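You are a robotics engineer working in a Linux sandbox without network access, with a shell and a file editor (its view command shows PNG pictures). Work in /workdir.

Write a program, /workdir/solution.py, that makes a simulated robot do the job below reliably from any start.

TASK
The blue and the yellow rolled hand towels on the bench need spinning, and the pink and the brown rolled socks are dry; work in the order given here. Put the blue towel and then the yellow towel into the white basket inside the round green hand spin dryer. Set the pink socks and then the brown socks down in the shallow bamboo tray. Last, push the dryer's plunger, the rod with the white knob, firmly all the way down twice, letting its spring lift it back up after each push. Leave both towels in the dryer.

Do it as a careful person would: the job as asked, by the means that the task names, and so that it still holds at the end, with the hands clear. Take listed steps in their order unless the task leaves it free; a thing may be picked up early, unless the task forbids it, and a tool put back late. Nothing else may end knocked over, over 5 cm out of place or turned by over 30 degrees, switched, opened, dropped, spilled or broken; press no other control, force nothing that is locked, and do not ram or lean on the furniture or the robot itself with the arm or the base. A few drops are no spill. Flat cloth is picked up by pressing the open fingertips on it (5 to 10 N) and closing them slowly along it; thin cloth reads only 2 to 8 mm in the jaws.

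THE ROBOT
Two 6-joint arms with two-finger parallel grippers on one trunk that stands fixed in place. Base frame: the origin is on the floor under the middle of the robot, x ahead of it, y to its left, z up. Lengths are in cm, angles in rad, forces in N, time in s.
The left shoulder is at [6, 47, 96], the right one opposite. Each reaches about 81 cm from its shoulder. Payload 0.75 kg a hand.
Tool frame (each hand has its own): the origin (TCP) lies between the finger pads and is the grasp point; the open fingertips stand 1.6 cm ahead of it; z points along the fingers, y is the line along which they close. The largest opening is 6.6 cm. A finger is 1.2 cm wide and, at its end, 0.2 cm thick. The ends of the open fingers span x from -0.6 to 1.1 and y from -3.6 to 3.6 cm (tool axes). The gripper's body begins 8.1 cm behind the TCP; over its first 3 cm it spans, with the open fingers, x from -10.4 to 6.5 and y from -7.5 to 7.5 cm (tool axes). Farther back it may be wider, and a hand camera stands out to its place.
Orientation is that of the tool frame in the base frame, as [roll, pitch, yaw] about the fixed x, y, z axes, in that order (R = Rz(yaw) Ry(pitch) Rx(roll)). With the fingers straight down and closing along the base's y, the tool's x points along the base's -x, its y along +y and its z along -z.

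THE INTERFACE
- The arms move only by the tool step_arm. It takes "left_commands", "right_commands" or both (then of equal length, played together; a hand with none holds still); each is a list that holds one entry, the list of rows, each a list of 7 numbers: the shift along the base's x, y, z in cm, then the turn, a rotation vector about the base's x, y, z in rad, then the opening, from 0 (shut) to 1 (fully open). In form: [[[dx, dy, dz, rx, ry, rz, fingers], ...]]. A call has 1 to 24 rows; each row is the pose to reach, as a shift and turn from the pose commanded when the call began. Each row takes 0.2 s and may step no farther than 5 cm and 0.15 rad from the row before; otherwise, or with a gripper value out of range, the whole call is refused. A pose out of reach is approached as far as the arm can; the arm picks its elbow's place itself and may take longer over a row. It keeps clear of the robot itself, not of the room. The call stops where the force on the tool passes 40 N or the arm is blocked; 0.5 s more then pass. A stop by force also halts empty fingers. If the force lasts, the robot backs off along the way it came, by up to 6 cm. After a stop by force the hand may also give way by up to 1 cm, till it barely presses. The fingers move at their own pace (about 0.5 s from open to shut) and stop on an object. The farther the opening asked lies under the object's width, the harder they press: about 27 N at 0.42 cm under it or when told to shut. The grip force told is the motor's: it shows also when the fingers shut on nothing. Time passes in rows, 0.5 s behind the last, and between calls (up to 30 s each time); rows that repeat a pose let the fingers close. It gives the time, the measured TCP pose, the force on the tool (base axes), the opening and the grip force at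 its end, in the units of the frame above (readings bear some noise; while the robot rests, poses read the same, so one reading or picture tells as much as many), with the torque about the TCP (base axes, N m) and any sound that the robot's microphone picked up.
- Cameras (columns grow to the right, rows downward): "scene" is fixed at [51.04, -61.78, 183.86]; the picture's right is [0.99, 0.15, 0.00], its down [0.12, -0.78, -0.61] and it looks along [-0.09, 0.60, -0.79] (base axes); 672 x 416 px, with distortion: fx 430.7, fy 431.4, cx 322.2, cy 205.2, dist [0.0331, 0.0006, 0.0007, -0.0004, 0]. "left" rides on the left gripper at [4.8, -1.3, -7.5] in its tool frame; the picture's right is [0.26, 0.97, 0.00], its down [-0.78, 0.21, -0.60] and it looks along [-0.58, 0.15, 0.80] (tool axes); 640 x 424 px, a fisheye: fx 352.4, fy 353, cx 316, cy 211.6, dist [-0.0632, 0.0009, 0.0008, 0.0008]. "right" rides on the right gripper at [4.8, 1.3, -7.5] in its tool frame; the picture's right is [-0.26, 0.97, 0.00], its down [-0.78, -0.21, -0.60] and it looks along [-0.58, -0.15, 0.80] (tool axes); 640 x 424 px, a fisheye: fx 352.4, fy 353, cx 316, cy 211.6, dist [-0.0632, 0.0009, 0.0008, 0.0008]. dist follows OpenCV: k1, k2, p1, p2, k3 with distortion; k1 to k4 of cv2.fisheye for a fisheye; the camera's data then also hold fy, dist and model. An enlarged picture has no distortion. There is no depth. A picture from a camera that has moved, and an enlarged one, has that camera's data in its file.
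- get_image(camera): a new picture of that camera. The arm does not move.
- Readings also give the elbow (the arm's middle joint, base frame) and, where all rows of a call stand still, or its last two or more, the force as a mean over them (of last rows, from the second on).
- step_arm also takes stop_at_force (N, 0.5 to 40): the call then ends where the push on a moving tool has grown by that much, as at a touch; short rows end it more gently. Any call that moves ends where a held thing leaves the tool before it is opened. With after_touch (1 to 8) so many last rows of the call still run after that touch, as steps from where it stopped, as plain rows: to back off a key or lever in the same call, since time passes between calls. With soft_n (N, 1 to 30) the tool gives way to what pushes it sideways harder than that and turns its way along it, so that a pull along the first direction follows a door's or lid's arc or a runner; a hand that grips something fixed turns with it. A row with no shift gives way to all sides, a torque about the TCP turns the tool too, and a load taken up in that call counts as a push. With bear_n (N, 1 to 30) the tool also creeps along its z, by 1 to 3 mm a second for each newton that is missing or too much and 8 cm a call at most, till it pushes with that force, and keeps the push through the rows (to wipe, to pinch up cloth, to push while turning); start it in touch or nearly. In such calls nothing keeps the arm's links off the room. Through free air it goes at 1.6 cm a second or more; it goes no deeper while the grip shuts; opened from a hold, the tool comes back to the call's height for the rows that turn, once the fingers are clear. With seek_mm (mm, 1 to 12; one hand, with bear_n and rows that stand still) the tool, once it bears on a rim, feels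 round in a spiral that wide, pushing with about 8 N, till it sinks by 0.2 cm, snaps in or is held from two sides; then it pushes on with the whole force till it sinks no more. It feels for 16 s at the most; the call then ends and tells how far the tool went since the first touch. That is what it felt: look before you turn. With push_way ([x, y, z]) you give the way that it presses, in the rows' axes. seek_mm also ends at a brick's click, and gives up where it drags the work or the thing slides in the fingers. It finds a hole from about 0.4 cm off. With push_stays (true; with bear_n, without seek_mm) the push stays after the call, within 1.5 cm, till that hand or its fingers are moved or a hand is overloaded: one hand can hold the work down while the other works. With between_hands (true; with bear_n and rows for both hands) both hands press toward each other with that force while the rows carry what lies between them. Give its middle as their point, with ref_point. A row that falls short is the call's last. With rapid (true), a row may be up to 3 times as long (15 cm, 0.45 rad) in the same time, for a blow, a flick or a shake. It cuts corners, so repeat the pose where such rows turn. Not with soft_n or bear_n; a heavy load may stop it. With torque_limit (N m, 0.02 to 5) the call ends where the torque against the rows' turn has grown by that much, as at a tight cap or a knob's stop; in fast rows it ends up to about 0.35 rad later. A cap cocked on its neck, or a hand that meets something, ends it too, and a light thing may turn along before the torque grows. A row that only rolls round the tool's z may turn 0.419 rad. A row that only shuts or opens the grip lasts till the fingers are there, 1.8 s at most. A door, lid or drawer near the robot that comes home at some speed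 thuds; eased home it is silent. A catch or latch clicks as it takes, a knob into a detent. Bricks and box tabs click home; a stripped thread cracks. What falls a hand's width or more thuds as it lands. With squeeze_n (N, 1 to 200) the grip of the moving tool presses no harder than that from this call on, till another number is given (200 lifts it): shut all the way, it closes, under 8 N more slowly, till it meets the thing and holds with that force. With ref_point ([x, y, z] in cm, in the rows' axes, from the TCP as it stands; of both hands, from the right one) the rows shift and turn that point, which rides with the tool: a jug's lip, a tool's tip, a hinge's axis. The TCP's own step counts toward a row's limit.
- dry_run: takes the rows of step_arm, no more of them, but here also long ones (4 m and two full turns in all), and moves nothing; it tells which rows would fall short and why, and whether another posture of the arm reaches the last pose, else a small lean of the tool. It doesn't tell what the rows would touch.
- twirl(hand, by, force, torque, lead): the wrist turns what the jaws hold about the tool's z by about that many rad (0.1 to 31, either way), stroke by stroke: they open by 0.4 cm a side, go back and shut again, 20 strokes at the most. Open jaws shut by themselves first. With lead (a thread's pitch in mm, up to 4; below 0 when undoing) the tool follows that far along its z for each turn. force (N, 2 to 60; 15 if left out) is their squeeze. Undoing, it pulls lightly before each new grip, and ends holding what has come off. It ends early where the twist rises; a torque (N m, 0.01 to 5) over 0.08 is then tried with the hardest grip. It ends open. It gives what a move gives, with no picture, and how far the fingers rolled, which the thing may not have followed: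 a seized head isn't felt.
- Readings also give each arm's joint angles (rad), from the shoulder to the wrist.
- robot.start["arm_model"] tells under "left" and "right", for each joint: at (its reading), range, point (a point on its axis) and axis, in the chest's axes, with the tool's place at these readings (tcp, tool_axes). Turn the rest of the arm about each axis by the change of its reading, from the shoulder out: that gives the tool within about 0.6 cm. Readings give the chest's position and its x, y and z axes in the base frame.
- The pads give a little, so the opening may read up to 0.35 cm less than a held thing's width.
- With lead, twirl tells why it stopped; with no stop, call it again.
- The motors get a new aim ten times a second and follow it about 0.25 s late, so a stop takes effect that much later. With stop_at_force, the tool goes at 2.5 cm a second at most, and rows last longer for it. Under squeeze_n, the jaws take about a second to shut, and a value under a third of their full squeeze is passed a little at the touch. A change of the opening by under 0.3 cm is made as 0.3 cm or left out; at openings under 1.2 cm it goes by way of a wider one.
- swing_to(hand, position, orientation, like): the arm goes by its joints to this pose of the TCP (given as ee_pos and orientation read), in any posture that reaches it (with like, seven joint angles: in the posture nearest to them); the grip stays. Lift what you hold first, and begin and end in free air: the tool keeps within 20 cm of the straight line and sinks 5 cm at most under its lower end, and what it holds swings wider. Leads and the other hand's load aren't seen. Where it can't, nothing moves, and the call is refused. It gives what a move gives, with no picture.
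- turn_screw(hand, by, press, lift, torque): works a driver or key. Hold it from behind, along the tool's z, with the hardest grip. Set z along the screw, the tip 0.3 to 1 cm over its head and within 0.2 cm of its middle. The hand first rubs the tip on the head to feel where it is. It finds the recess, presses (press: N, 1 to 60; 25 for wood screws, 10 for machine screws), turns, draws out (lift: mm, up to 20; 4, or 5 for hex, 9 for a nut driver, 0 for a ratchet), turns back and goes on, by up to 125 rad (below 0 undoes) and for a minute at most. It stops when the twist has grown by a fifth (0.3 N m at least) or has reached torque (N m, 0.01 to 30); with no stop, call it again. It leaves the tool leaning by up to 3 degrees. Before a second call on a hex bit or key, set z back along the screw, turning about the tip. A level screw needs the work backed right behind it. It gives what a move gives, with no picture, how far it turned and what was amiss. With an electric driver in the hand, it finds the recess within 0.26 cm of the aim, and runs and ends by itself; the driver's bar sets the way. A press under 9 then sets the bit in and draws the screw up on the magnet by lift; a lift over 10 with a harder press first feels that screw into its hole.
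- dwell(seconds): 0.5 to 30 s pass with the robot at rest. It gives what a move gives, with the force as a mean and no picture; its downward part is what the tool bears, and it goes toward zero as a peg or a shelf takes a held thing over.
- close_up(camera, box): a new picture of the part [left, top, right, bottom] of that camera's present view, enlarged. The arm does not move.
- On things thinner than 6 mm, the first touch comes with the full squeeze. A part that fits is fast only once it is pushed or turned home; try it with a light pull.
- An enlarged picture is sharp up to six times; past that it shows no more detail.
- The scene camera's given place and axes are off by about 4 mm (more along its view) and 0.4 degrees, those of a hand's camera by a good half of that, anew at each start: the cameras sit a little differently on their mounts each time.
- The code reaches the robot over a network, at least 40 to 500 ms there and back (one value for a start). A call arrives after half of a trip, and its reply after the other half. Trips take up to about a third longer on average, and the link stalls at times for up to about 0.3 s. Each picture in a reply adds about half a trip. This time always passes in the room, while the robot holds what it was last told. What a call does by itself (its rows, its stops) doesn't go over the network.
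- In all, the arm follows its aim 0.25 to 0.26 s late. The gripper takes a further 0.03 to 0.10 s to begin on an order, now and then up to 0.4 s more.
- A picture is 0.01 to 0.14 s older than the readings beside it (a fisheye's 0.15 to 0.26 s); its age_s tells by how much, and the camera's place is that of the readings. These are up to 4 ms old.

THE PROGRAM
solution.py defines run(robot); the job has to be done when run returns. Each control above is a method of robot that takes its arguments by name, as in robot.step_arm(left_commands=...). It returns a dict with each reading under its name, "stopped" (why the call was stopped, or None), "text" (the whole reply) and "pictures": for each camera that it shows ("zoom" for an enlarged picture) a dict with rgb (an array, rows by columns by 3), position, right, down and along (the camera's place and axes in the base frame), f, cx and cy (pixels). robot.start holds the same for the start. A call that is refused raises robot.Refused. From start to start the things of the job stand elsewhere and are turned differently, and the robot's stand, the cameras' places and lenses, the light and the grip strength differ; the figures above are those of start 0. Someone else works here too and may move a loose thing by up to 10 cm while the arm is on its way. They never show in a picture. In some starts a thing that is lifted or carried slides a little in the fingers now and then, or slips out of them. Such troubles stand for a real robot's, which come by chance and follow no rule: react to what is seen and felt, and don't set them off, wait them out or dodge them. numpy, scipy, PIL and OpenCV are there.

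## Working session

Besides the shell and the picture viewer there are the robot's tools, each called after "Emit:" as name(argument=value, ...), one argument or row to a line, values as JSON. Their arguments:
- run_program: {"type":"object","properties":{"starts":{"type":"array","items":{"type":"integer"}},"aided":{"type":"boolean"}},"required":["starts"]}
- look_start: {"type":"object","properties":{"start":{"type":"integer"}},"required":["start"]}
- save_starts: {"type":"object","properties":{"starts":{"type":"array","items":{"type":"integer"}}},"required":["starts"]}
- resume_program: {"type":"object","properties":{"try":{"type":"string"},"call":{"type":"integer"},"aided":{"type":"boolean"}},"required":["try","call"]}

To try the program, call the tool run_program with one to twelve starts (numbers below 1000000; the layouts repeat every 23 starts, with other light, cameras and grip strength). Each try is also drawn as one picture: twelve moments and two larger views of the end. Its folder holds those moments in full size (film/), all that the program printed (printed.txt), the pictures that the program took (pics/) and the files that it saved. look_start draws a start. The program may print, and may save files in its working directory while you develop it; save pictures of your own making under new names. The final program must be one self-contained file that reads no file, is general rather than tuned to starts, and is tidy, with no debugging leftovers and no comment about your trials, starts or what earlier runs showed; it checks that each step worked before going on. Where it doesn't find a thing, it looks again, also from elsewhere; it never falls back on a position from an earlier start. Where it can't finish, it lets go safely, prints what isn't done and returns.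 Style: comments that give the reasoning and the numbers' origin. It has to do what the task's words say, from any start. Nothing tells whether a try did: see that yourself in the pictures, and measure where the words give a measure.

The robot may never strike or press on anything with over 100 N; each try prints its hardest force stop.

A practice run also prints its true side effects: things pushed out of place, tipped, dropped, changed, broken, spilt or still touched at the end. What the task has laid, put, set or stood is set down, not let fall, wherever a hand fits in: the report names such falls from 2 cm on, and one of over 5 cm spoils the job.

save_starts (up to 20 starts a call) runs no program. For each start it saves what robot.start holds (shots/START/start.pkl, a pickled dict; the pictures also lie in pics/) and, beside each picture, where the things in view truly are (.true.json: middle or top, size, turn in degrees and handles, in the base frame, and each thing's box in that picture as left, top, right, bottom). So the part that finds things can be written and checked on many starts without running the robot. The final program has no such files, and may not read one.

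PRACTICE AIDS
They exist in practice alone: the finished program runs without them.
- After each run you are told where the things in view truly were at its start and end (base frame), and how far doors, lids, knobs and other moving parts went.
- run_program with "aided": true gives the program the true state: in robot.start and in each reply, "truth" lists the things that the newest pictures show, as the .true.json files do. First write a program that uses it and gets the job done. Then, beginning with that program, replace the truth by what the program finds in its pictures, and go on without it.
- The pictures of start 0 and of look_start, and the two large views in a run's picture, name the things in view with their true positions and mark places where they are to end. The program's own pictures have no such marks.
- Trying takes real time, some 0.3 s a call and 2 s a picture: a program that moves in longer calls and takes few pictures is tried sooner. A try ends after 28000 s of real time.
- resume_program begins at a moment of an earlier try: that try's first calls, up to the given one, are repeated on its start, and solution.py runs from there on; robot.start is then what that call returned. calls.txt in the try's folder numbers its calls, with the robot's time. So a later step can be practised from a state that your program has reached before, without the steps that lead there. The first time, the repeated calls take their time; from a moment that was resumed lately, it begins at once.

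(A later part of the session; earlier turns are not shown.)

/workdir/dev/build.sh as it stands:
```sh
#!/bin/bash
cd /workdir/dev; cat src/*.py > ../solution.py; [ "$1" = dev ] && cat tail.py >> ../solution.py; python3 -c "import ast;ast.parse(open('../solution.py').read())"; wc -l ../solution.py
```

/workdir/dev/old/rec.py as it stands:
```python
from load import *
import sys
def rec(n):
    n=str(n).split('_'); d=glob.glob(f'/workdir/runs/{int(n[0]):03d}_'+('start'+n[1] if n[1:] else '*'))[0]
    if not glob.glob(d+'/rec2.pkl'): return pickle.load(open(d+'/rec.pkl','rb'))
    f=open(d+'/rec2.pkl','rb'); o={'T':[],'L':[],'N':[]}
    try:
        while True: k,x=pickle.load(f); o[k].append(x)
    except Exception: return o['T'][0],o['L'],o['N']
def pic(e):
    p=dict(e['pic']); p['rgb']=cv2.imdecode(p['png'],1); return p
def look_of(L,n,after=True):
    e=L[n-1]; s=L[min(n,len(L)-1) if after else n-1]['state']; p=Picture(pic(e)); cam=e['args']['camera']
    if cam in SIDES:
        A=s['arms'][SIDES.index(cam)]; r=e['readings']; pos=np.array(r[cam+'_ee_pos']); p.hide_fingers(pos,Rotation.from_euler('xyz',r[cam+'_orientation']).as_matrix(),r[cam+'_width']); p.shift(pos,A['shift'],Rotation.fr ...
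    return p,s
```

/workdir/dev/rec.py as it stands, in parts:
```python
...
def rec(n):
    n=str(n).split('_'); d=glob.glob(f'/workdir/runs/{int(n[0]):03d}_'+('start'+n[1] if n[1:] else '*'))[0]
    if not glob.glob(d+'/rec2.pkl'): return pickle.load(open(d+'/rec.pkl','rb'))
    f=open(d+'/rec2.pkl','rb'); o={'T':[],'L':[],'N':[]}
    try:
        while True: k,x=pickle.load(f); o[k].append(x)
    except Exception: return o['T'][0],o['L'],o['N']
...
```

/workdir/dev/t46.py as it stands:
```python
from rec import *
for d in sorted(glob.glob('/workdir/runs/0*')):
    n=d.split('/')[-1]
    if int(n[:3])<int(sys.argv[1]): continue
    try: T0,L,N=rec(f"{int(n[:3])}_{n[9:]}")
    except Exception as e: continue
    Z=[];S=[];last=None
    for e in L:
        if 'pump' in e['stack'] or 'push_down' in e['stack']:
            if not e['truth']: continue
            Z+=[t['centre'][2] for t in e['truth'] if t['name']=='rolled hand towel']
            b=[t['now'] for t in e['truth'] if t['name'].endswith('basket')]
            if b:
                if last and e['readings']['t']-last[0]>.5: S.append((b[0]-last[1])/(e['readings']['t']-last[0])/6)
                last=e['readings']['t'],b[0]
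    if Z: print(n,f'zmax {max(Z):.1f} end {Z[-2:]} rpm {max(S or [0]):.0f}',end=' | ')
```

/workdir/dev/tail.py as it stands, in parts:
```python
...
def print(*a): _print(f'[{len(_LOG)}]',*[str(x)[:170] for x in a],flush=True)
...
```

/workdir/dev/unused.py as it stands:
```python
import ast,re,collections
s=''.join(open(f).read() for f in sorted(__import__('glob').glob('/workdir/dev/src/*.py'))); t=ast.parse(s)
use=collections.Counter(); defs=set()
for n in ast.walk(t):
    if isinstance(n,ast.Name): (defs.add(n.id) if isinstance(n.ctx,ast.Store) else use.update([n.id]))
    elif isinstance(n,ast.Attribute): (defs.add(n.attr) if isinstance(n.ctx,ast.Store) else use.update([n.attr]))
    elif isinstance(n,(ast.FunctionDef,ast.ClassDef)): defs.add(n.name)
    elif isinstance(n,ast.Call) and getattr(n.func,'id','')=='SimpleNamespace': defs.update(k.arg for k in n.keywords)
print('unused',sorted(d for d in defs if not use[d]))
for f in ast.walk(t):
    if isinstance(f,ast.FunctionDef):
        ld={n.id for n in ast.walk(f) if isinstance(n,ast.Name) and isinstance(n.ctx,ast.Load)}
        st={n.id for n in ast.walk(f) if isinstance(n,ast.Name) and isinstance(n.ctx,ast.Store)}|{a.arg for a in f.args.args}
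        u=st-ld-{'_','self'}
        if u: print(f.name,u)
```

Emit:
run_program(
  starts=[235,304,212,258,281,120,250,273,296,216,239,262],
  aided=true,
)

```text
start 235: the program ran to its end; ended at 231 s after 135 calls; force stops 0; side effects: none; picture: runs/041_start235/film.png
truly, at the start (base frame, cm): rolled hand towel middle [38.0, -10.0, 87.1], turned 77.0 degrees; hand spin dryer middle [45.5, -36.3, 95.0], turned -90.0 degrees; rolled hand towel middle [65.1, -17.4, 87.1], turned 26.0 degrees; rolled sock pair middle [42.8, 6.3, 87.7], turned 161.0 degrees; bamboo tray top [57.0, 10.0, 85.4], turned -90.0 degrees; rolled sock pair middle [35.1, 20.7, 87.7], turned 90.0 degrees; spinner plunger middle [45.5, -51.5, 105.5], slid to -0.0 (shut 0.0, open 7.0); hand spinner basket middle [45.5, -35.0, 94.7], turned to -0.0 degrees (shut 0.0, open 360.0)
truly, at the end (base frame, cm): rolled hand towel middle [41.9, -30.9, 92.1]; hand spin dryer middle [45.5, -36.3, 95.0], turned -90.0 degrees; rolled hand towel middle [50.2, -37.3, 92.1]; rolled sock pair middle [57.8, 13.7, 88.3]; bamboo tray top [57.0, 10.0, 85.4], turned -90.0 degrees; rolled sock pair middle [57.0, 5.8, 88.3]; spinner plunger middle [45.5, -51.5, 105.5], slid to -0.0 (shut 0.0, open 7.0); hand spinner basket middle [45.5, -35.0, 94.7], turned to 34103.7 degrees (shut 0.0, open 360.0)
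truly, parts that move: spinner plunger slides from 0 (shut) to 70 (open) mm: -0 at the start, -0 to 70 on the way, -0 at the end; hand spinner basket turns from 0 (shut) to 360 (open) degrees: -0 at the start, -4.6 to 34103.7 on the way, 34103.7 at the end; ultrasonic cleaner start button slides from 0 (shut) to 3 (open) mm: -0 at the start, -0 to -0 on the way, -0 at the end; hot towel cabinet door turns from 0 (shut) to 100 (open) degrees: 0 at the start, 0 to 0 on the way, 0 at the end; ultrasonic cleaner lid turns from 0 (shut) to 105 (open) degrees: -0 at the start, -0 to -0 on the way, -0 at the end; hot towel cabinet switch turns from -10 (shut) to 10 (open) degrees: -10 at the start, -10 to -10 on the way, -10 at the end
[135] Done.

start 304: the program ran to its end; ended at 254 s after 158 calls; force stops 0; side effects: none; picture: runs/041_start304/film.png
truly, at the start (base frame, cm): rolled hand towel middle [38.0, -10.0, 87.1], turned 77.0 degrees; hand spin dryer middle [45.5, -36.3, 95.0], turned -90.0 degrees; rolled hand towel middle [65.1, -17.4, 87.1], turned 26.0 degrees; rolled sock pair middle [42.8, 6.3, 87.7], turned 161.0 degrees; bamboo tray top [57.0, 10.0, 85.4], turned -90.0 degrees; rolled sock pair middle [35.1, 20.7, 87.7], turned 90.0 degrees; spinner plunger middle [45.5, -51.5, 105.5], slid to -0.0 (shut 0.0, open 7.0); hand spinner basket middle [45.5, -35.0, 94.7], turned to -0.0 degrees (shut 0.0, open 360.0)
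truly, at the end (base frame, cm): rolled hand towel middle [45.6, -29.8, 92.1]; hand spin dryer middle [45.5, -36.3, 95.0], turned -90.0 degrees; rolled hand towel middle [46.6, -40.4, 92.2]; rolled sock pair middle [56.9, 5.4, 88.3]; bamboo tray top [57.0, 10.0, 85.4], turned -90.0 degrees; rolled sock pair middle [56.3, 13.3, 88.3]; spinner plunger middle [45.5, -51.5, 105.5], slid to -0.0 (shut 0.0, open 7.0); hand spinner basket middle [45.5, -35.0, 94.7], turned to 33891.1 degrees (shut 0.0, open 360.0)
truly, parts that move: spinner plunger slides from 0 (shut) to 70 (open) mm: -0 at the start, -0 to 70 on the way, -0 at the end; hand spinner basket turns from 0 (shut) to 360 (open) degrees: -0 at the start, -6.9 to 33891.1 on the way, 33891.1 at the end; ultrasonic cleaner start button slides from 0 (shut) to 3 (open) mm: -0 at the start, -0 to -0 on the way, -0 at the end; hot towel cabinet switch turns from -10 (shut) to 10 (open) degrees: -10 at the start, -10 to -10 on the way, -10 at the end; hot towel cabinet door turns from 0 (shut) to 100 (open) degrees: 0 at the start, 0 to 0 on the way, 0 at the end; ultrasonic cleaner lid turns from 0 (shut) to 105 (open) degrees: -0 at the start, -0 to -0 on the way, -0 at the end
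[35] deliver yellow: the yellow roll lies otherwise than planned
[84] deliver pink: the pink roll lies otherwise than planned
[158] Done.

start 212: the program ran to its end; ended at 211 s after 131 calls; force stops 1, the hardest at 40 N; side effects: none; picture: runs/041_start212/film.png
truly, at the start (base frame, cm): rolled hand towel middle [38.0, -10.0, 87.1], turned 77.0 degrees; hand spin dryer middle [45.5, -36.3, 95.0], turned -90.0 degrees; rolled hand towel middle [65.1, -17.4, 87.1], turned 26.0 degrees; rolled sock pair middle [42.8, 6.3, 87.7], turned 161.0 degrees; bamboo tray top [57.0, 10.0, 85.4], turned -90.0 degrees; rolled sock pair middle [35.1, 20.7, 87.7], turned 90.0 degrees; spinner plunger middle [45.5, -51.5, 105.5], slid to -0.0 (shut 0.0, open 7.0); hand spinner basket middle [45.5, -35.0, 94.7], turned to -0.0 degrees (shut 0.0, open 360.0)
truly, at the end (base frame, cm): rolled hand towel middle [40.1, -33.5, 92.1]; hand spin dryer middle [45.5, -36.3, 95.0], turned -90.0 degrees; rolled hand towel middle [50.2, -32.8, 92.1]; rolled sock pair middle [57.7, 13.5, 88.3]; bamboo tray top [57.0, 10.0, 85.4], turned -90.0 degrees; rolled sock pair middle [58.7, 5.4, 88.3]; spinner plunger middle [45.5, -51.5, 105.5], slid to -0.0 (shut 0.0, open 7.0); hand spinner basket middle [45.5, -35.0, 94.7], turned to 34129.4 degrees (shut 0.0, open 360.0)
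truly, parts that move: spinner plunger slides from 0 (shut) to 70 (open) mm: -0 at the start, -0 to 70 on the way, -0 at the end; hand spinner basket turns from 0 (shut) to 360 (open) degrees: -0 at the start, -3.5 to 34129.4 on the way, 34129.4 at the end; ultrasonic cleaner start button slides from 0 (shut) to 3 (open) mm: -0 at the start, -0 to -0 on the way, -0 at the end; hot towel cabinet door turns from 0 (shut) to 100 (open) degrees: 0 at the start, 0 to 0 on the way, 0 at the end; ultrasonic cleaner lid turns from 0 (shut) to 105 (open) degrees: -0 at the start, -0 to -0 on the way, -0 at the end; hot towel cabinet switch turns from -10 (shut) to 10 (open) degrees: -10 at the start, -10 to -10 on the way, -10 at the end
[131] Done.

start 258: the program ran to its end; ended at 292 s after 161 calls; force stops 0; side effects: none; picture: runs/041_start258/film.png
truly, at the start (base frame, cm): rolled hand towel middle [38.0, -10.0, 87.1], turned 77.0 degrees; hand spin dryer middle [45.5, -36.3, 95.0], turned -90.0 degrees; rolled hand towel middle [65.1, -17.4, 87.1], turned 26.0 degrees; rolled sock pair middle [42.8, 6.3, 87.7], turned 161.0 degrees; bamboo tray top [57.0, 10.0, 85.4], turned -90.0 degrees; rolled sock pair middle [35.1, 20.7, 87.7], turned 90.0 degrees; spinner plunger middle [45.5, -51.5, 105.5], slid to -0.0 (shut 0.0, open 7.0); hand spinner basket middle [45.5, -35.0, 94.7], turned to -0.0 degrees (shut 0.0, open 360.0)
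truly, at the end (base frame, cm): rolled hand towel middle [47.3, -40.1, 92.1]; hand spin dryer middle [45.5, -36.3, 95.0], turned -90.0 degrees; rolled hand towel middle [41.6, -32.0, 92.1]; rolled sock pair middle [56.2, 5.8, 88.3]; bamboo tray top [57.0, 10.0, 85.4], turned -90.0 degrees; rolled sock pair middle [57.0, 13.5, 88.3]; spinner plunger middle [45.5, -51.5, 105.5], slid to -0.0 (shut 0.0, open 7.0); hand spinner basket middle [45.5, -35.0, 94.7], turned to 36736.1 degrees (shut 0.0, open 360.0)
truly, parts that move: spinner plunger slides from 0 (shut) to 70 (open) mm: -0 at the start, -0 to 70 on the way, -0 at the end; hand spinner basket turns from 0 (shut) to 360 (open) degrees: -0 at the start, -0.1 to 36736.1 on the way, 36736.1 at the end; ultrasonic cleaner start button slides from 0 (shut) to 3 (open) mm: -0 at the start, -0 to -0 on the way, -0 at the end; hot towel cabinet door turns from 0 (shut) to 100 (open) degrees: 0 at the start, 0 to 0 on the way, 0 at the end; ultrasonic cleaner lid turns from 0 (shut) to 105 (open) degrees: -0 at the start, -0 to -0 on the way, -0 at the end; hot towel cabinet switch turns from -10 (shut) to 10 (open) degrees: -10 at the start, -10 to -10 on the way, -10 at the end
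[161] Done.

start 281: the program ran to its end; ended at 279 s after 140 calls; force stops 1, the hardest at 40 N; side effects: none; picture: runs/041_start281/film.png
truly, at the start (base frame, cm): rolled hand towel middle [38.0, -10.0, 87.1], turned 77.0 degrees; hand spin dryer middle [45.5, -36.3, 95.0], turned -90.0 degrees; rolled hand towel middle [65.1, -17.4, 87.1], turned 26.0 degrees; rolled sock pair middle [42.8, 6.3, 87.7], turned 161.0 degrees; bamboo tray top [57.0, 10.0, 85.4], turned -90.0 degrees; rolled sock pair middle [35.1, 20.7, 87.7], turned 90.0 degrees; spinner plunger middle [45.5, -51.5, 105.5], slid to -0.0 (shut 0.0, open 7.0); hand spinner basket middle [45.5, -35.0, 94.7], turned to -0.0 degrees (shut 0.0, open 360.0)
truly, at the end (base frame, cm): rolled hand towel middle [51.1, -33.3, 92.1]; hand spin dryer middle [45.5, -36.3, 95.0], turned -90.0 degrees; rolled hand towel middle [44.4, -39.1, 92.1]; rolled sock pair middle [56.9, 14.1, 88.3]; bamboo tray top [57.0, 10.0, 85.4], turned -90.0 degrees; rolled sock pair middle [56.8, 5.8, 88.3]; spinner plunger middle [45.5, -51.5, 105.5], slid to -0.0 (shut 0.0, open 7.0); hand spinner basket middle [45.5, -35.0, 94.7], turned to 36141.8 degrees (shut 0.0, open 360.0)
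truly, parts that move: spinner plunger slides from 0 (shut) to 70 (open) mm: -0 at the start, -0 to 70 on the way, -0 at the end; hand spinner basket turns from 0 (shut) to 360 (open) degrees: -0 at the start, -0 to 36141.8 on the way, 36141.8 at the end; ultrasonic cleaner start button slides from 0 (shut) to 3 (open) mm: -0 at the start, -0 to -0 on the way, -0 at the end; hot towel cabinet door turns from 0 (shut) to 100 (open) degrees: 0 at the start, 0 to 0 on the way, 0 at the end; ultrasonic cleaner lid turns from 0 (shut) to 105 (open) degrees: -0 at the start, -0 to -0 on the way, -0 at the end; hot towel cabinet switch turns from -10 (shut) to 10 (open) degrees: -10 at the start, -10 to -10 on the way, -10 at the end
[140] Done.

start 120: the program ran to its end; ended at 253 s after 157 calls; force stops 0; side effects: none; picture: runs/041_start120/film.png
truly, at the start (base frame, cm): rolled hand towel middle [38.0, -10.0, 87.1], turned 77.0 degrees; hand spin dryer middle [45.5, -36.3, 95.0], turned -90.0 degrees; rolled hand towel middle [65.1, -17.4, 87.1], turned 26.0 degrees; rolled sock pair middle [42.8, 6.3, 87.7], turned 161.0 degrees; bamboo tray top [57.0, 10.0, 85.4], turned -90.0 degrees; rolled sock pair middle [35.1, 20.7, 87.7], turned 90.0 degrees; spinner plunger middle [45.5, -51.5, 105.5], slid to -0.0 (shut 0.0, open 7.0); hand spinner basket middle [45.5, -35.0, 94.7], turned to -0.0 degrees (shut 0.0, open 360.0)
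truly, at the end (base frame, cm): rolled hand towel middle [40.4, -33.9, 92.1]; hand spin dryer middle [45.5, -36.3, 95.0], turned -90.0 degrees; rolled hand towel middle [49.9, -32.2, 92.1]; rolled sock pair middle [58.3, 5.3, 88.3]; bamboo tray top [57.0, 10.0, 85.4], turned -90.0 degrees; rolled sock pair middle [57.0, 12.5, 88.3]; spinner plunger middle [45.5, -51.5, 105.5], slid to -0.0 (shut 0.0, open 7.0); hand spinner basket middle [45.5, -35.0, 94.7], turned to 32857.1 degrees (shut 0.0, open 360.0)
truly, parts that move: spinner plunger slides from 0 (shut) to 70 (open) mm: -0 at the start, -0 to 70 on the way, -0 at the end; hand spinner basket turns from 0 (shut) to 360 (open) degrees: -0 at the start, -6.5 to 32857.1 on the way, 32857.1 at the end; hot towel cabinet switch turns from -10 (shut) to 10 (open) degrees: -10 at the start, -10 to -10 on the way, -10 at the end; hot towel cabinet door turns from 0 (shut) to 100 (open) degrees: 0 at the start, 0 to 0 on the way, 0 at the end; ultrasonic cleaner start button slides from 0 (shut) to 3 (open) mm: -0 at the start, -0 to -0 on the way, -0 at the end; ultrasonic cleaner lid turns from 0 (shut) to 105 (open) degrees: -0 at the start, -0 to -0 on the way, -0 at the end
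[157] Done.

start 250: the program ran to its end; ended at 352 s after 183 calls; force stops 0; side effects: none; picture: runs/041_start250/film.png
truly, at the start (base frame, cm): rolled hand towel middle [40.0, -13.0, 87.1], turned -90.0 degrees; hand spin dryer middle [43.4, -41.0, 95.0], turned 91.0 degrees; rolled hand towel middle [68.7, -14.6, 87.1], turned -2.0 degrees; rolled sock pair middle [37.7, -1.6, 87.7], turned 70.0 degrees; bamboo tray top [57.0, 10.0, 85.4], turned -90.0 degrees; rolled sock pair middle [44.8, 22.5, 87.7], turned -173.0 degrees; spinner plunger middle [43.2, -25.8, 105.5], slid to -0.0 (shut 0.0, open 7.0); hand spinner basket middle [43.4, -42.3, 94.7], turned to -0.0 degrees (shut 0.0, open 360.0)
truly, at the end (base frame, cm): rolled hand towel middle [45.3, -47.6, 92.1]; hand spin dryer middle [43.4, -41.0, 95.0], turned 91.0 degrees; rolled hand towel middle [43.6, -37.4, 92.1]; rolled sock pair middle [58.0, 14.7, 88.3]; bamboo tray top [57.0, 10.0, 85.4], turned -90.0 degrees; rolled sock pair middle [58.0, 6.8, 88.3]; spinner plunger middle [43.2, -25.8, 105.5], slid to -0.0 (shut 0.0, open 7.0); hand spinner basket middle [43.4, -42.3, 94.7], turned to 36885.6 degrees (shut 0.0, open 360.0)
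truly, parts that move: spinner plunger slides from 0 (shut) to 70 (open) mm: -0 at the start, -0 to 70 on the way, -0 at the end; hand spinner basket turns from 0 (shut) to 360 (open) degrees: -0 at the start, -0.3 to 36885.6 on the way, 36885.6 at the end; hot towel cabinet switch turns from -10 (shut) to 10 (open) degrees: -10 at the start, -10 to -10 on the way, -10 at the end; hot towel cabinet door turns from 0 (shut) to 100 (open) degrees: 0 at the start, 0 to 0 on the way, 0 at the end; ultrasonic cleaner start button slides from 0 (shut) to 3 (open) mm: -0 at the start, -0 to -0 on the way, -0 at the end; ultrasonic cleaner lid turns from 0 (shut) to 105 (open) degrees: -0 at the start, -0 to -0 on the way, -0 at the end
[9] deliver blue: the blue roll lies otherwise than planned
[183] Done.

start 273: the program ran to its end; ended at 250 s after 127 calls; force stops 0; side effects: none; picture: runs/041_start273/film.png
truly, at the start (base frame, cm): rolled hand towel middle [40.0, -13.0, 87.1], turned -90.0 degrees; hand spin dryer middle [43.4, -41.0, 95.0], turned 91.0 degrees; rolled hand towel middle [68.7, -14.6, 87.1], turned -2.0 degrees; rolled sock pair middle [37.7, -1.6, 87.7], turned 70.0 degrees; bamboo tray top [57.0, 10.0, 85.4], turned -90.0 degrees; rolled sock pair middle [44.8, 22.5, 87.7], turned -173.0 degrees; spinner plunger middle [43.2, -25.8, 105.5], slid to -0.0 (shut 0.0, open 7.0); hand spinner basket middle [43.4, -42.3, 94.7], turned to -0.0 degrees (shut 0.0, open 360.0)
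truly, at the end (base frame, cm): rolled hand towel middle [47.3, -38.2, 92.1]; hand spin dryer middle [43.4, -41.0, 95.0], turned 91.0 degrees; rolled hand towel middle [42.8, -47.5, 92.1]; rolled sock pair middle [58.2, 6.4, 88.3]; rolled sock pair middle [57.5, 13.2, 88.3]; spinner plunger middle [43.2, -25.8, 105.5], slid to -0.0 (shut 0.0, open 7.0); hand spinner basket middle [43.4, -42.3, 94.7], turned to 37754.8 degrees (shut 0.0, open 360.0)
truly, parts that move: spinner plunger slides from 0 (shut) to 70 (open) mm: -0 at the start, -0 to 70 on the way, -0 at the end; hand spinner basket turns from 0 (shut) to 360 (open) degrees: -0 at the start, -0.8 to 37754.8 on the way, 37754.8 at the end; hot towel cabinet switch turns from -10 (shut) to 10 (open) degrees: -10 at the start, -10 to -10 on the way, -10 at the end; hot towel cabinet door turns from 0 (shut) to 100 (open) degrees: 0 at the start, 0 to 0 on the way, 0 at the end; ultrasonic cleaner start button slides from 0 (shut) to 3 (open) mm: -0 at the start, -0 to -0 on the way, -0 at the end; ultrasonic cleaner lid turns from 0 (shut) to 105 (open) degrees: -0 at the start, -0 to -0 on the way, -0 at the end
[127] Done.

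start 296: the program ran to its end; ended at 265 s after 139 calls; force stops 0; side effects: none; picture: runs/041_start296/film.png
truly, at the start (base frame, cm): rolled hand towel middle [40.0, -13.0, 87.1], turned -90.0 degrees; hand spin dryer middle [43.4, -41.0, 95.0], turned 91.0 degrees; rolled hand towel middle [68.7, -14.6, 87.1], turned -2.0 degrees; rolled sock pair middle [37.7, -1.6, 87.7], turned 70.0 degrees; bamboo tray top [57.0, 10.0, 85.4], turned -90.0 degrees; rolled sock pair middle [44.8, 22.5, 87.7], turned -173.0 degrees; spinner plunger middle [43.2, -25.8, 105.5], slid to -0.0 (shut 0.0, open 7.0); hand spinner basket middle [43.4, -42.3, 94.7], turned to -0.0 degrees (shut 0.0, open 360.0)
truly, at the end (base frame, cm): rolled hand towel middle [38.8, -45.6, 92.1]; hand spin dryer middle [43.4, -41.0, 95.0], turned 91.0 degrees; rolled hand towel middle [46.4, -38.0, 92.1]; rolled sock pair middle [57.9, 7.1, 88.3]; bamboo tray top [57.0, 10.0, 85.4], turned -90.0 degrees; rolled sock pair middle [58.3, 14.0, 88.3]; spinner plunger middle [43.2, -25.8, 105.5], slid to -0.0 (shut 0.0, open 7.0); hand spinner basket middle [43.4, -42.3, 94.7], turned to 40264.8 degrees (shut 0.0, open 360.0)
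truly, parts that move: spinner plunger slides from 0 (shut) to 70 (open) mm: -0 at the start, -0 to 70 on the way, -0 at the end; hand spinner basket turns from 0 (shut) to 360 (open) degrees: -0 at the start, -3.2 to 40264.8 on the way, 40264.8 at the end; hot towel cabinet switch turns from -10 (shut) to 10 (open) degrees: -10 at the start, -10 to -10 on the way, -10 at the end; hot towel cabinet door turns from 0 (shut) to 100 (open) degrees: 0 at the start, 0 to 0 on the way, 0 at the end; ultrasonic cleaner start button slides from 0 (shut) to 3 (open) mm: -0 at the start, -0 to -0 on the way, -0 at the end; ultrasonic cleaner lid turns from 0 (shut) to 105 (open) degrees: -0 at the start, -0 to -0 on the way, -0 at the end
[139] Done.

start 216: the program ran to its end; ended at 201 s after 118 calls; force stops 0; side effects: none; picture: runs/041_start216/film.png
truly, at the start (base frame, cm): rolled hand towel middle [34.5, -5.1, 87.1], turned 91.0 degrees; hand spin dryer middle [40.5, -31.3, 95.0], turned -90.0 degrees; rolled hand towel middle [54.1, -4.1, 87.1], turned 120.0 degrees; rolled sock pair middle [37.2, 6.0, 87.7], turned 91.0 degrees; bamboo tray top [52.0, 15.0, 85.4], turned -90.0 degrees; rolled sock pair middle [38.1, 17.9, 87.7], turned -62.0 degrees; spinner plunger middle [40.5, -46.5, 105.5], slid to -0.0 (shut 0.0, open 7.0); hand spinner basket middle [40.5, -30.0, 94.7], turned to -0.0 degrees (shut 0.0, open 360.0)
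truly, at the end (base frame, cm): rolled hand towel middle [44.4, -25.9, 92.1]; hand spin dryer middle [40.5, -31.3, 95.0], turned -90.0 degrees; rolled hand towel middle [38.4, -34.8, 92.1]; rolled sock pair middle [51.8, 18.7, 88.3]; bamboo tray top [52.0, 15.0, 85.4], turned -90.0 degrees; rolled sock pair middle [51.5, 11.6, 88.3]; spinner plunger middle [40.5, -46.5, 105.5], slid to -0.0 (shut 0.0, open 7.0); hand spinner basket middle [40.5, -30.0, 94.7], turned to 31995.6 degrees (shut 0.0, open 360.0)
truly, parts that move: spinner plunger slides from 0 (shut) to 70 (open) mm: -0 at the start, -0 to 70 on the way, -0 at the end; hand spinner basket turns from 0 (shut) to 360 (open) degrees: -0 at the start, -0 to 31995.6 on the way, 31995.6 at the end; ultrasonic cleaner start button slides from 0 (shut) to 3 (open) mm: -0 at the start, -0 to -0 on the way, -0 at the end; hot towel cabinet switch turns from -10 (shut) to 10 (open) degrees: -10 at the start, -10 to -10 on the way, -10 at the end; hot towel cabinet door turns from 0 (shut) to 100 (open) degrees: 0 at the start, 0 to 0 on the way, 0 at the end; ultrasonic cleaner lid turns from 0 (shut) to 105 (open) degrees: -0 at the start, -0 to -0 on the way, -0 at the end
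[118] Done.

start 239: the program ran to its end; ended at 182 s after 115 calls; force stops 0; side effects: none; picture: runs/041_start239/film.png
truly, at the start (base frame, cm): rolled hand towel middle [34.5, -5.1, 87.1], turned 91.0 degrees; hand spin dryer middle [40.5, -31.3, 95.0], turned -90.0 degrees; rolled hand towel middle [54.1, -4.1, 87.1], turned 120.0 degrees; rolled sock pair middle [37.2, 6.0, 87.7], turned 91.0 degrees; bamboo tray top [52.0, 15.0, 85.4], turned -90.0 degrees; rolled sock pair middle [38.1, 17.9, 87.7], turned -62.0 degrees; spinner plunger middle [40.5, -46.5, 105.5], slid to -0.0 (shut 0.0, open 7.0); hand spinner basket middle [40.5, -30.0, 94.7], turned to -0.0 degrees (shut 0.0, open 360.0)
truly, at the end (base frame, cm): rolled hand towel middle [36.2, -32.9, 92.1]; hand spin dryer middle [40.5, -31.3, 95.0], turned -90.0 degrees; rolled hand towel middle [45.1, -27.9, 92.1]; rolled sock pair middle [52.3, 11.1, 88.3]; bamboo tray top [52.0, 15.0, 85.4], turned -90.0 degrees; rolled sock pair middle [52.7, 18.0, 88.3]; spinner plunger middle [40.5, -46.5, 105.5], slid to -0.0 (shut 0.0, open 7.0); hand spinner basket middle [40.5, -30.0, 94.7], turned to 33659.1 degrees (shut 0.0, open 360.0)
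truly, parts that move: spinner plunger slides from 0 (shut) to 70 (open) mm: -0 at the start, -0 to 70 on the way, -0 at the end; hand spinner basket turns from 0 (shut) to 360 (open) degrees: -0 at the start, -0.9 to 33659.1 on the way, 33659.1 at the end; ultrasonic cleaner start button slides from 0 (shut) to 3 (open) mm: -0 at the start, -0 to -0 on the way, -0 at the end; hot towel cabinet switch turns from -10 (shut) to 10 (open) degrees: -10 at the start, -10 to -10 on the way, -10 at the end; hot towel cabinet door turns from 0 (shut) to 100 (open) degrees: 0 at the start, 0 to 0 on the way, 0 at the end; ultrasonic cleaner lid turns from 0 (shut) to 105 (open) degrees: -0 at the start, -0 to -0 on the way, -0 at the end
[115] Done.

start 262: the program ran to its end; ended at 227 s after 125 calls; force stops 1, the hardest at 40 N; side effects: none; picture: runs/041_start262/film.png
truly, at the start (base frame, cm): rolled hand towel middle [34.5, -5.1, 87.1], turned 91.0 degrees; hand spin dryer middle [40.5, -31.3, 95.0], turned -90.0 degrees; rolled hand towel middle [54.1, -4.1, 87.1], turned 120.0 degrees; rolled sock pair middle [37.2, 6.0, 87.7], turned 91.0 degrees; bamboo tray top [52.0, 15.0, 85.4], turned -90.0 degrees; rolled sock pair middle [38.1, 17.9, 87.7], turned -62.0 degrees; spinner plunger middle [40.5, -46.5, 105.5], slid to -0.0 (shut 0.0, open 7.0); hand spinner basket middle [40.5, -30.0, 94.7], turned to -0.0 degrees (shut 0.0, open 360.0)
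truly, at the end (base frame, cm): rolled hand towel middle [39.2, -25.0, 92.1]; hand spin dryer middle [40.5, -31.3, 95.0], turned -90.0 degrees; rolled hand towel middle [41.5, -35.1, 92.1]; rolled sock pair middle [52.7, 10.4, 88.3]; bamboo tray top [52.0, 15.0, 85.4], turned -90.0 degrees; rolled sock pair middle [52.3, 17.6, 88.3]; spinner plunger middle [40.5, -46.5, 105.5], slid to -0.0 (shut 0.0, open 7.0); hand spinner basket middle [40.5, -30.0, 94.7], turned to 32718.8 degrees (shut 0.0, open 360.0)
truly, parts that move: spinner plunger slides from 0 (shut) to 70 (open) mm: -0 at the start, -0 to 70 on the way, -0 at the end; hand spinner basket turns from 0 (shut) to 360 (open) degrees: -0 at the start, -0 to 32718.8 on the way, 32718.8 at the end; ultrasonic cleaner start button slides from 0 (shut) to 3 (open) mm: -0 at the start, -0 to -0 on the way, -0 at the end; hot towel cabinet switch turns from -10 (shut) to 10 (open) degrees: -10 at the start, -10 to -10 on the way, -10 at the end; hot towel cabinet door turns from 0 (shut) to 100 (open) degrees: 0 at the start, 0 to 0 on the way, 0 at the end; ultrasonic cleaner lid turns from 0 (shut) to 105 (open) degrees: -0 at the start, -0 to -0 on the way, -0 at the end
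[125] Done.
```

```bash
cd /workdir/dev; python3 t68.py 41; python3 t67.py 41 v | cut -c1-120; python3 t46.py 41; python3 - <<'EOF'
from rec import *
import os
for d in sorted(glob.glob('/workdir/runs/041*/rec2.pkl')):
    n=os.path.basename(os.path.dirname(d)).split('_'); T0,L,N=rec(f'41_{n[1][5:]}')
    rakes=sum(e['stack'][-2:]==['rake','move_to'] for e in L)//2
    print(n[1],'rakes',rakes,'stops',[(e['n'],e['stack'][-1]) for e in L if e['stopped']])
EOF
```

```text
0 1 39 lost 0
1 2 0 lost 0
2 3 1 lost 0
3 4 2 lost 0
4 5 5 lost 0
5 6 2 lost 0
6 7 2 lost 0
7 8 0 lost 0
8 99 0 lost 0
('blue', 'yellow') [0.92 0.95 1.09 1.5  1.6 ] [0.76 0.79 0.93 1.35 1.91]
('pink', 'brown') [2.4  2.41 2.45 2.57 2.73] [1.99 2.02 2.11 2.21 2.99]
4.4 [-0.14  0.48  0.    0.76 -0.64] w 1.45 1.43 laid yellow right 041_start262 29
4.6 [-0.11  0.47  0.    0.79 -0.67] w 1.18 1.18 laid yellow right 041_start239 29
4.8 [ 0.16 -0.38 -0.    0.51 -0.99] w 1.58 1.39 laid yellow right 041_start235 47
4.9 [ 0.15 -0.53  0.    0.7  -0.85] w 1.50 1.40 laid yellow right 041_start304 61
5.0 [ 0.14 -0.21  0.01  0.4  -0.88] w 1.55 1.49 laid yellow right 041_start281 47
5.1 [0.14 0.69 0.01 0.77 0.62] w 0.92 0.76 laid yellow right 041_start258 56
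5.4 [-0.1   0.54 -0.    0.81 -0.72] w 1.60 1.35 laid yellow right 041_start216 29
6.4 [ 0.07 -0.14  0.11  0.4  -0.84] w 1.52 1.52 laid yellow right 041_start212 38
6.9 [ 0.1   0.25 -0.08  0.54  0.85] w 1.05 0.88 laid yellow right 041_start120 50
041 120 el1.4 5.22:27 6.17:27 6.51:26 6.78:26 7.00:30 7.00:36
041 120 el1.4 5.28:26 6.15:26 6.49:26 6.84:27 7.00:31 7.00:34
041 212 el1.5 5.66:32 6.21:31 6.46:31 6.68:33 6.89:33 7.00:35 7.00:37 7.00:39
041 212 el1.5 5.78:33 6.22:31 6.43:30 6.62:31 6.83:32 7.00:34 5.70:16S
041 216 el1.6 5.75:22 6.35:22 6.82:23 7.00:30
041 216 el1.7 5.71:23 6.40:24 6.74:22 7.00:31
041 235 el1.4 5.14:27 6.12:28 6.43:28 6.63:27 6.92:28 7.00:35
041 235 el1.4 5.45:27 6.15:26 6.39:26 6.87:27 7.00:35
041 239 el1.7 5.61:20 6.45:22 6.85:23 7.00:30
041 239 el1.6 5.73:22 6.35:23 6.81:24 7.00:33
041 250 el1.4 5.66:25 6.20:25 6.46:25 6.89:27 7.00:36
041 250 el1.4 5.28:26 6.18:26 6.57:28 6.76:26 7.00:34
041 258 el1.5 5.48:25 6.35:25 6.73:25 7.00:26 7.00:33
041 258 el1.5 5.44:25 6.17:22 6.63:25 7.00:27 7.00:32
041 262 el1.6 5.06:31 5.92:33 6.36:33 6.57:33 6.74:34 6.91:35 7.00:37 7.00:38 5.83:17S
041 262 el1.7 5.86:32 6.40:33 6.64:34 6.78:33 6.90:34 7.00:39
041 273 el1.4 5.20:25 6.08:23 6.45:23 6.93:24 7.00:30
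041 273 el1.4 5.13:22 5.99:23 6.41:23 6.83:23 7.00:31
041 281 el1.5 5.63:30 6.31:32 6.43:32 6.71:32 6.90:34 7.00:33 7.00:40
041 281 el1.5 5.71:31 6.34:32 6.54:33 6.61:33 6.76:32 7.00:35 5.73:15S
041 296 el1.3 5.24:24 6.12:25 6.42:24 6.77:24 7.00:30
041 296 el1.4 5.54:23 6.33:24 6.65:24 6.99:25 7.00:33
041 304 el1.5 5.31:26 6.17:24 6.59:26 6.97:26 7.00:32
041 304 el1.5 5.36:25 6.20:26 6.60:27 6.93:26 7.00:32
n 24 force just before the stop [22.19 22.91 25.67 33.68 34.57 34.87]
read-true depth [-0.13 -0.13 -0.1  -0.07 -0.01  0.01  0.01]
force change per free step [-2.43 -1.75 -0.73  0.43  1.67  2.11  2.78]
n 9 N/cm at the stop [11.79 12.49 16.36 21.98 34.05] progress/command [0.   0.   0.05 0.08 0.1 ]
041_start120 zmax 92.2 end [92.1, 92.1] rpm 331 | 041_start212 zmax 92.2 end [92.1, 92.1] rpm 325 | 041_start216 zmax 92.2 end [92.1, 92.1] rpm 332 | 041_start235 zmax 92.2 end [92.1, 92.1] rpm 342 | 041_start239 zmax 92.2 end [92.1, 92.1] rpm 333 | 041_start250 zmax 92.2 end [92.1, 92.1] rpm 320 | 041_start258 zmax 92.8 end [92.1, 92.1] rpm 328 | 041_start262 zmax 92.1 end [92.1, 92.1] rpm 315 | 041_start273 zmax 93.3 end [92.1, 92.1] rpm 317 | 041_start281 zmax 92.2 end [92.1, 92.1] rpm 291 | 041_start296 zmax 93.2 end [92.1, 92.1] rpm 330 | 041_start304 zmax 93.1 end [92.1, 92.2] rpm 331 | start120 rakes 2 stops []
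start212 rakes 1 stops [(124, 'press_down')]
start216 rakes 0 stops []
start235 rakes 2 stops []
start239 rakes 0 stops []
start250 rakes 4 stops []
start258 rakes 3 stops []
start262 rakes 0 stops [(103, 'press_down')]
start273 rakes 1 stops []
start281 rakes 2 stops [(133, 'press_down')]
start296 rakes 2 stops []
start304 rakes 3 stops []
```

```bash
cd /workdir/dev; ./build.sh; python3 unused.py; awk 'length>120' src/*.py; grep -n -i "truth\|pickle\|open(\|debug\|DEV" ../solution.py; cp ../solution.py solution_run042.py; ls ../runs | grep -c "start3[1-3][0-9]$"; ls ../runs | grep "start3[1-3][0-9]$"; sed -n '/def push_down/,/def pump/p' ../solution.py
```

```text
1841 ../solution.py
unused ['_', '__init__', 'run']
470:    """An outline's misfit in standard deviations: a colour edge is good to about 1.5 pixels,
479:    `doubt` holds the standard deviations of that. The height is left as read, since a picture tells it
2
037_start310
037_start311
    def push_down(self, arm, spot, axes):
        """One stroke from this spot of the knob's top: down until the plunger's stop halts the hand."""
        touching = drawn_back(spot, axes, FINGERTIP)[0]
        arm.set_fingers(0.0)
        arm.settle_at((touching + UP * 1.2, axes), 0.5)
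        depths, forces = [touching[2] - arm.pose[0][2]], [arm.force]
        # The spring holds the soft arm back by 1 to 3 cm, so the first stretch ends well short of the stop.
        step, pace, allowed = PLUNGER_TRAVEL - 1 - depths[0], PUSH_PACE, 36.0
        while len(depths) < 40 and depths[-1] < PLUNGER_TRAVEL + 1.5:
            near_stop = depths[-1] > PLUNGER_TRAVEL - 0.8
            try:
                arm.press_down(step, pace)
            except Setback:
                # A stop by force lets the hand give way, so it is judged by the depth before it.
                if near_stop:
                    return
                allowed -= 4
            depths.append(touching[2] - arm.pose[0][2])
            forces.append(arm.force)
            # Over 0.3 cm, the spring and the reading's noise add 3 N at most; only the stop adds more.
            if near_stop and arm.force - min(f for d, f in zip(depths, forces) if d > depths[-1] - 0.3) > 5:
                return
            # The spring and the joints' friction take up to 35 of the 40 N that end a call. The rest sets the step,
            # since the stop adds up to 3 N for each 0.1 cm, and the pace, since the basket adds 2 N per 0.1 cm a row.
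            step = max(min(PLUNGER_TRAVEL - 0.6 - depths[-1], 1.2), np.clip((39 - arm.force) / 30, 0.1, 0.5))
            pace = np.clip((allowed - arm.force) / 20, 0.08, PUSH_PACE)
        raise Setback("the plunger wasn't pushed to its stop")

    def pump(self):
```

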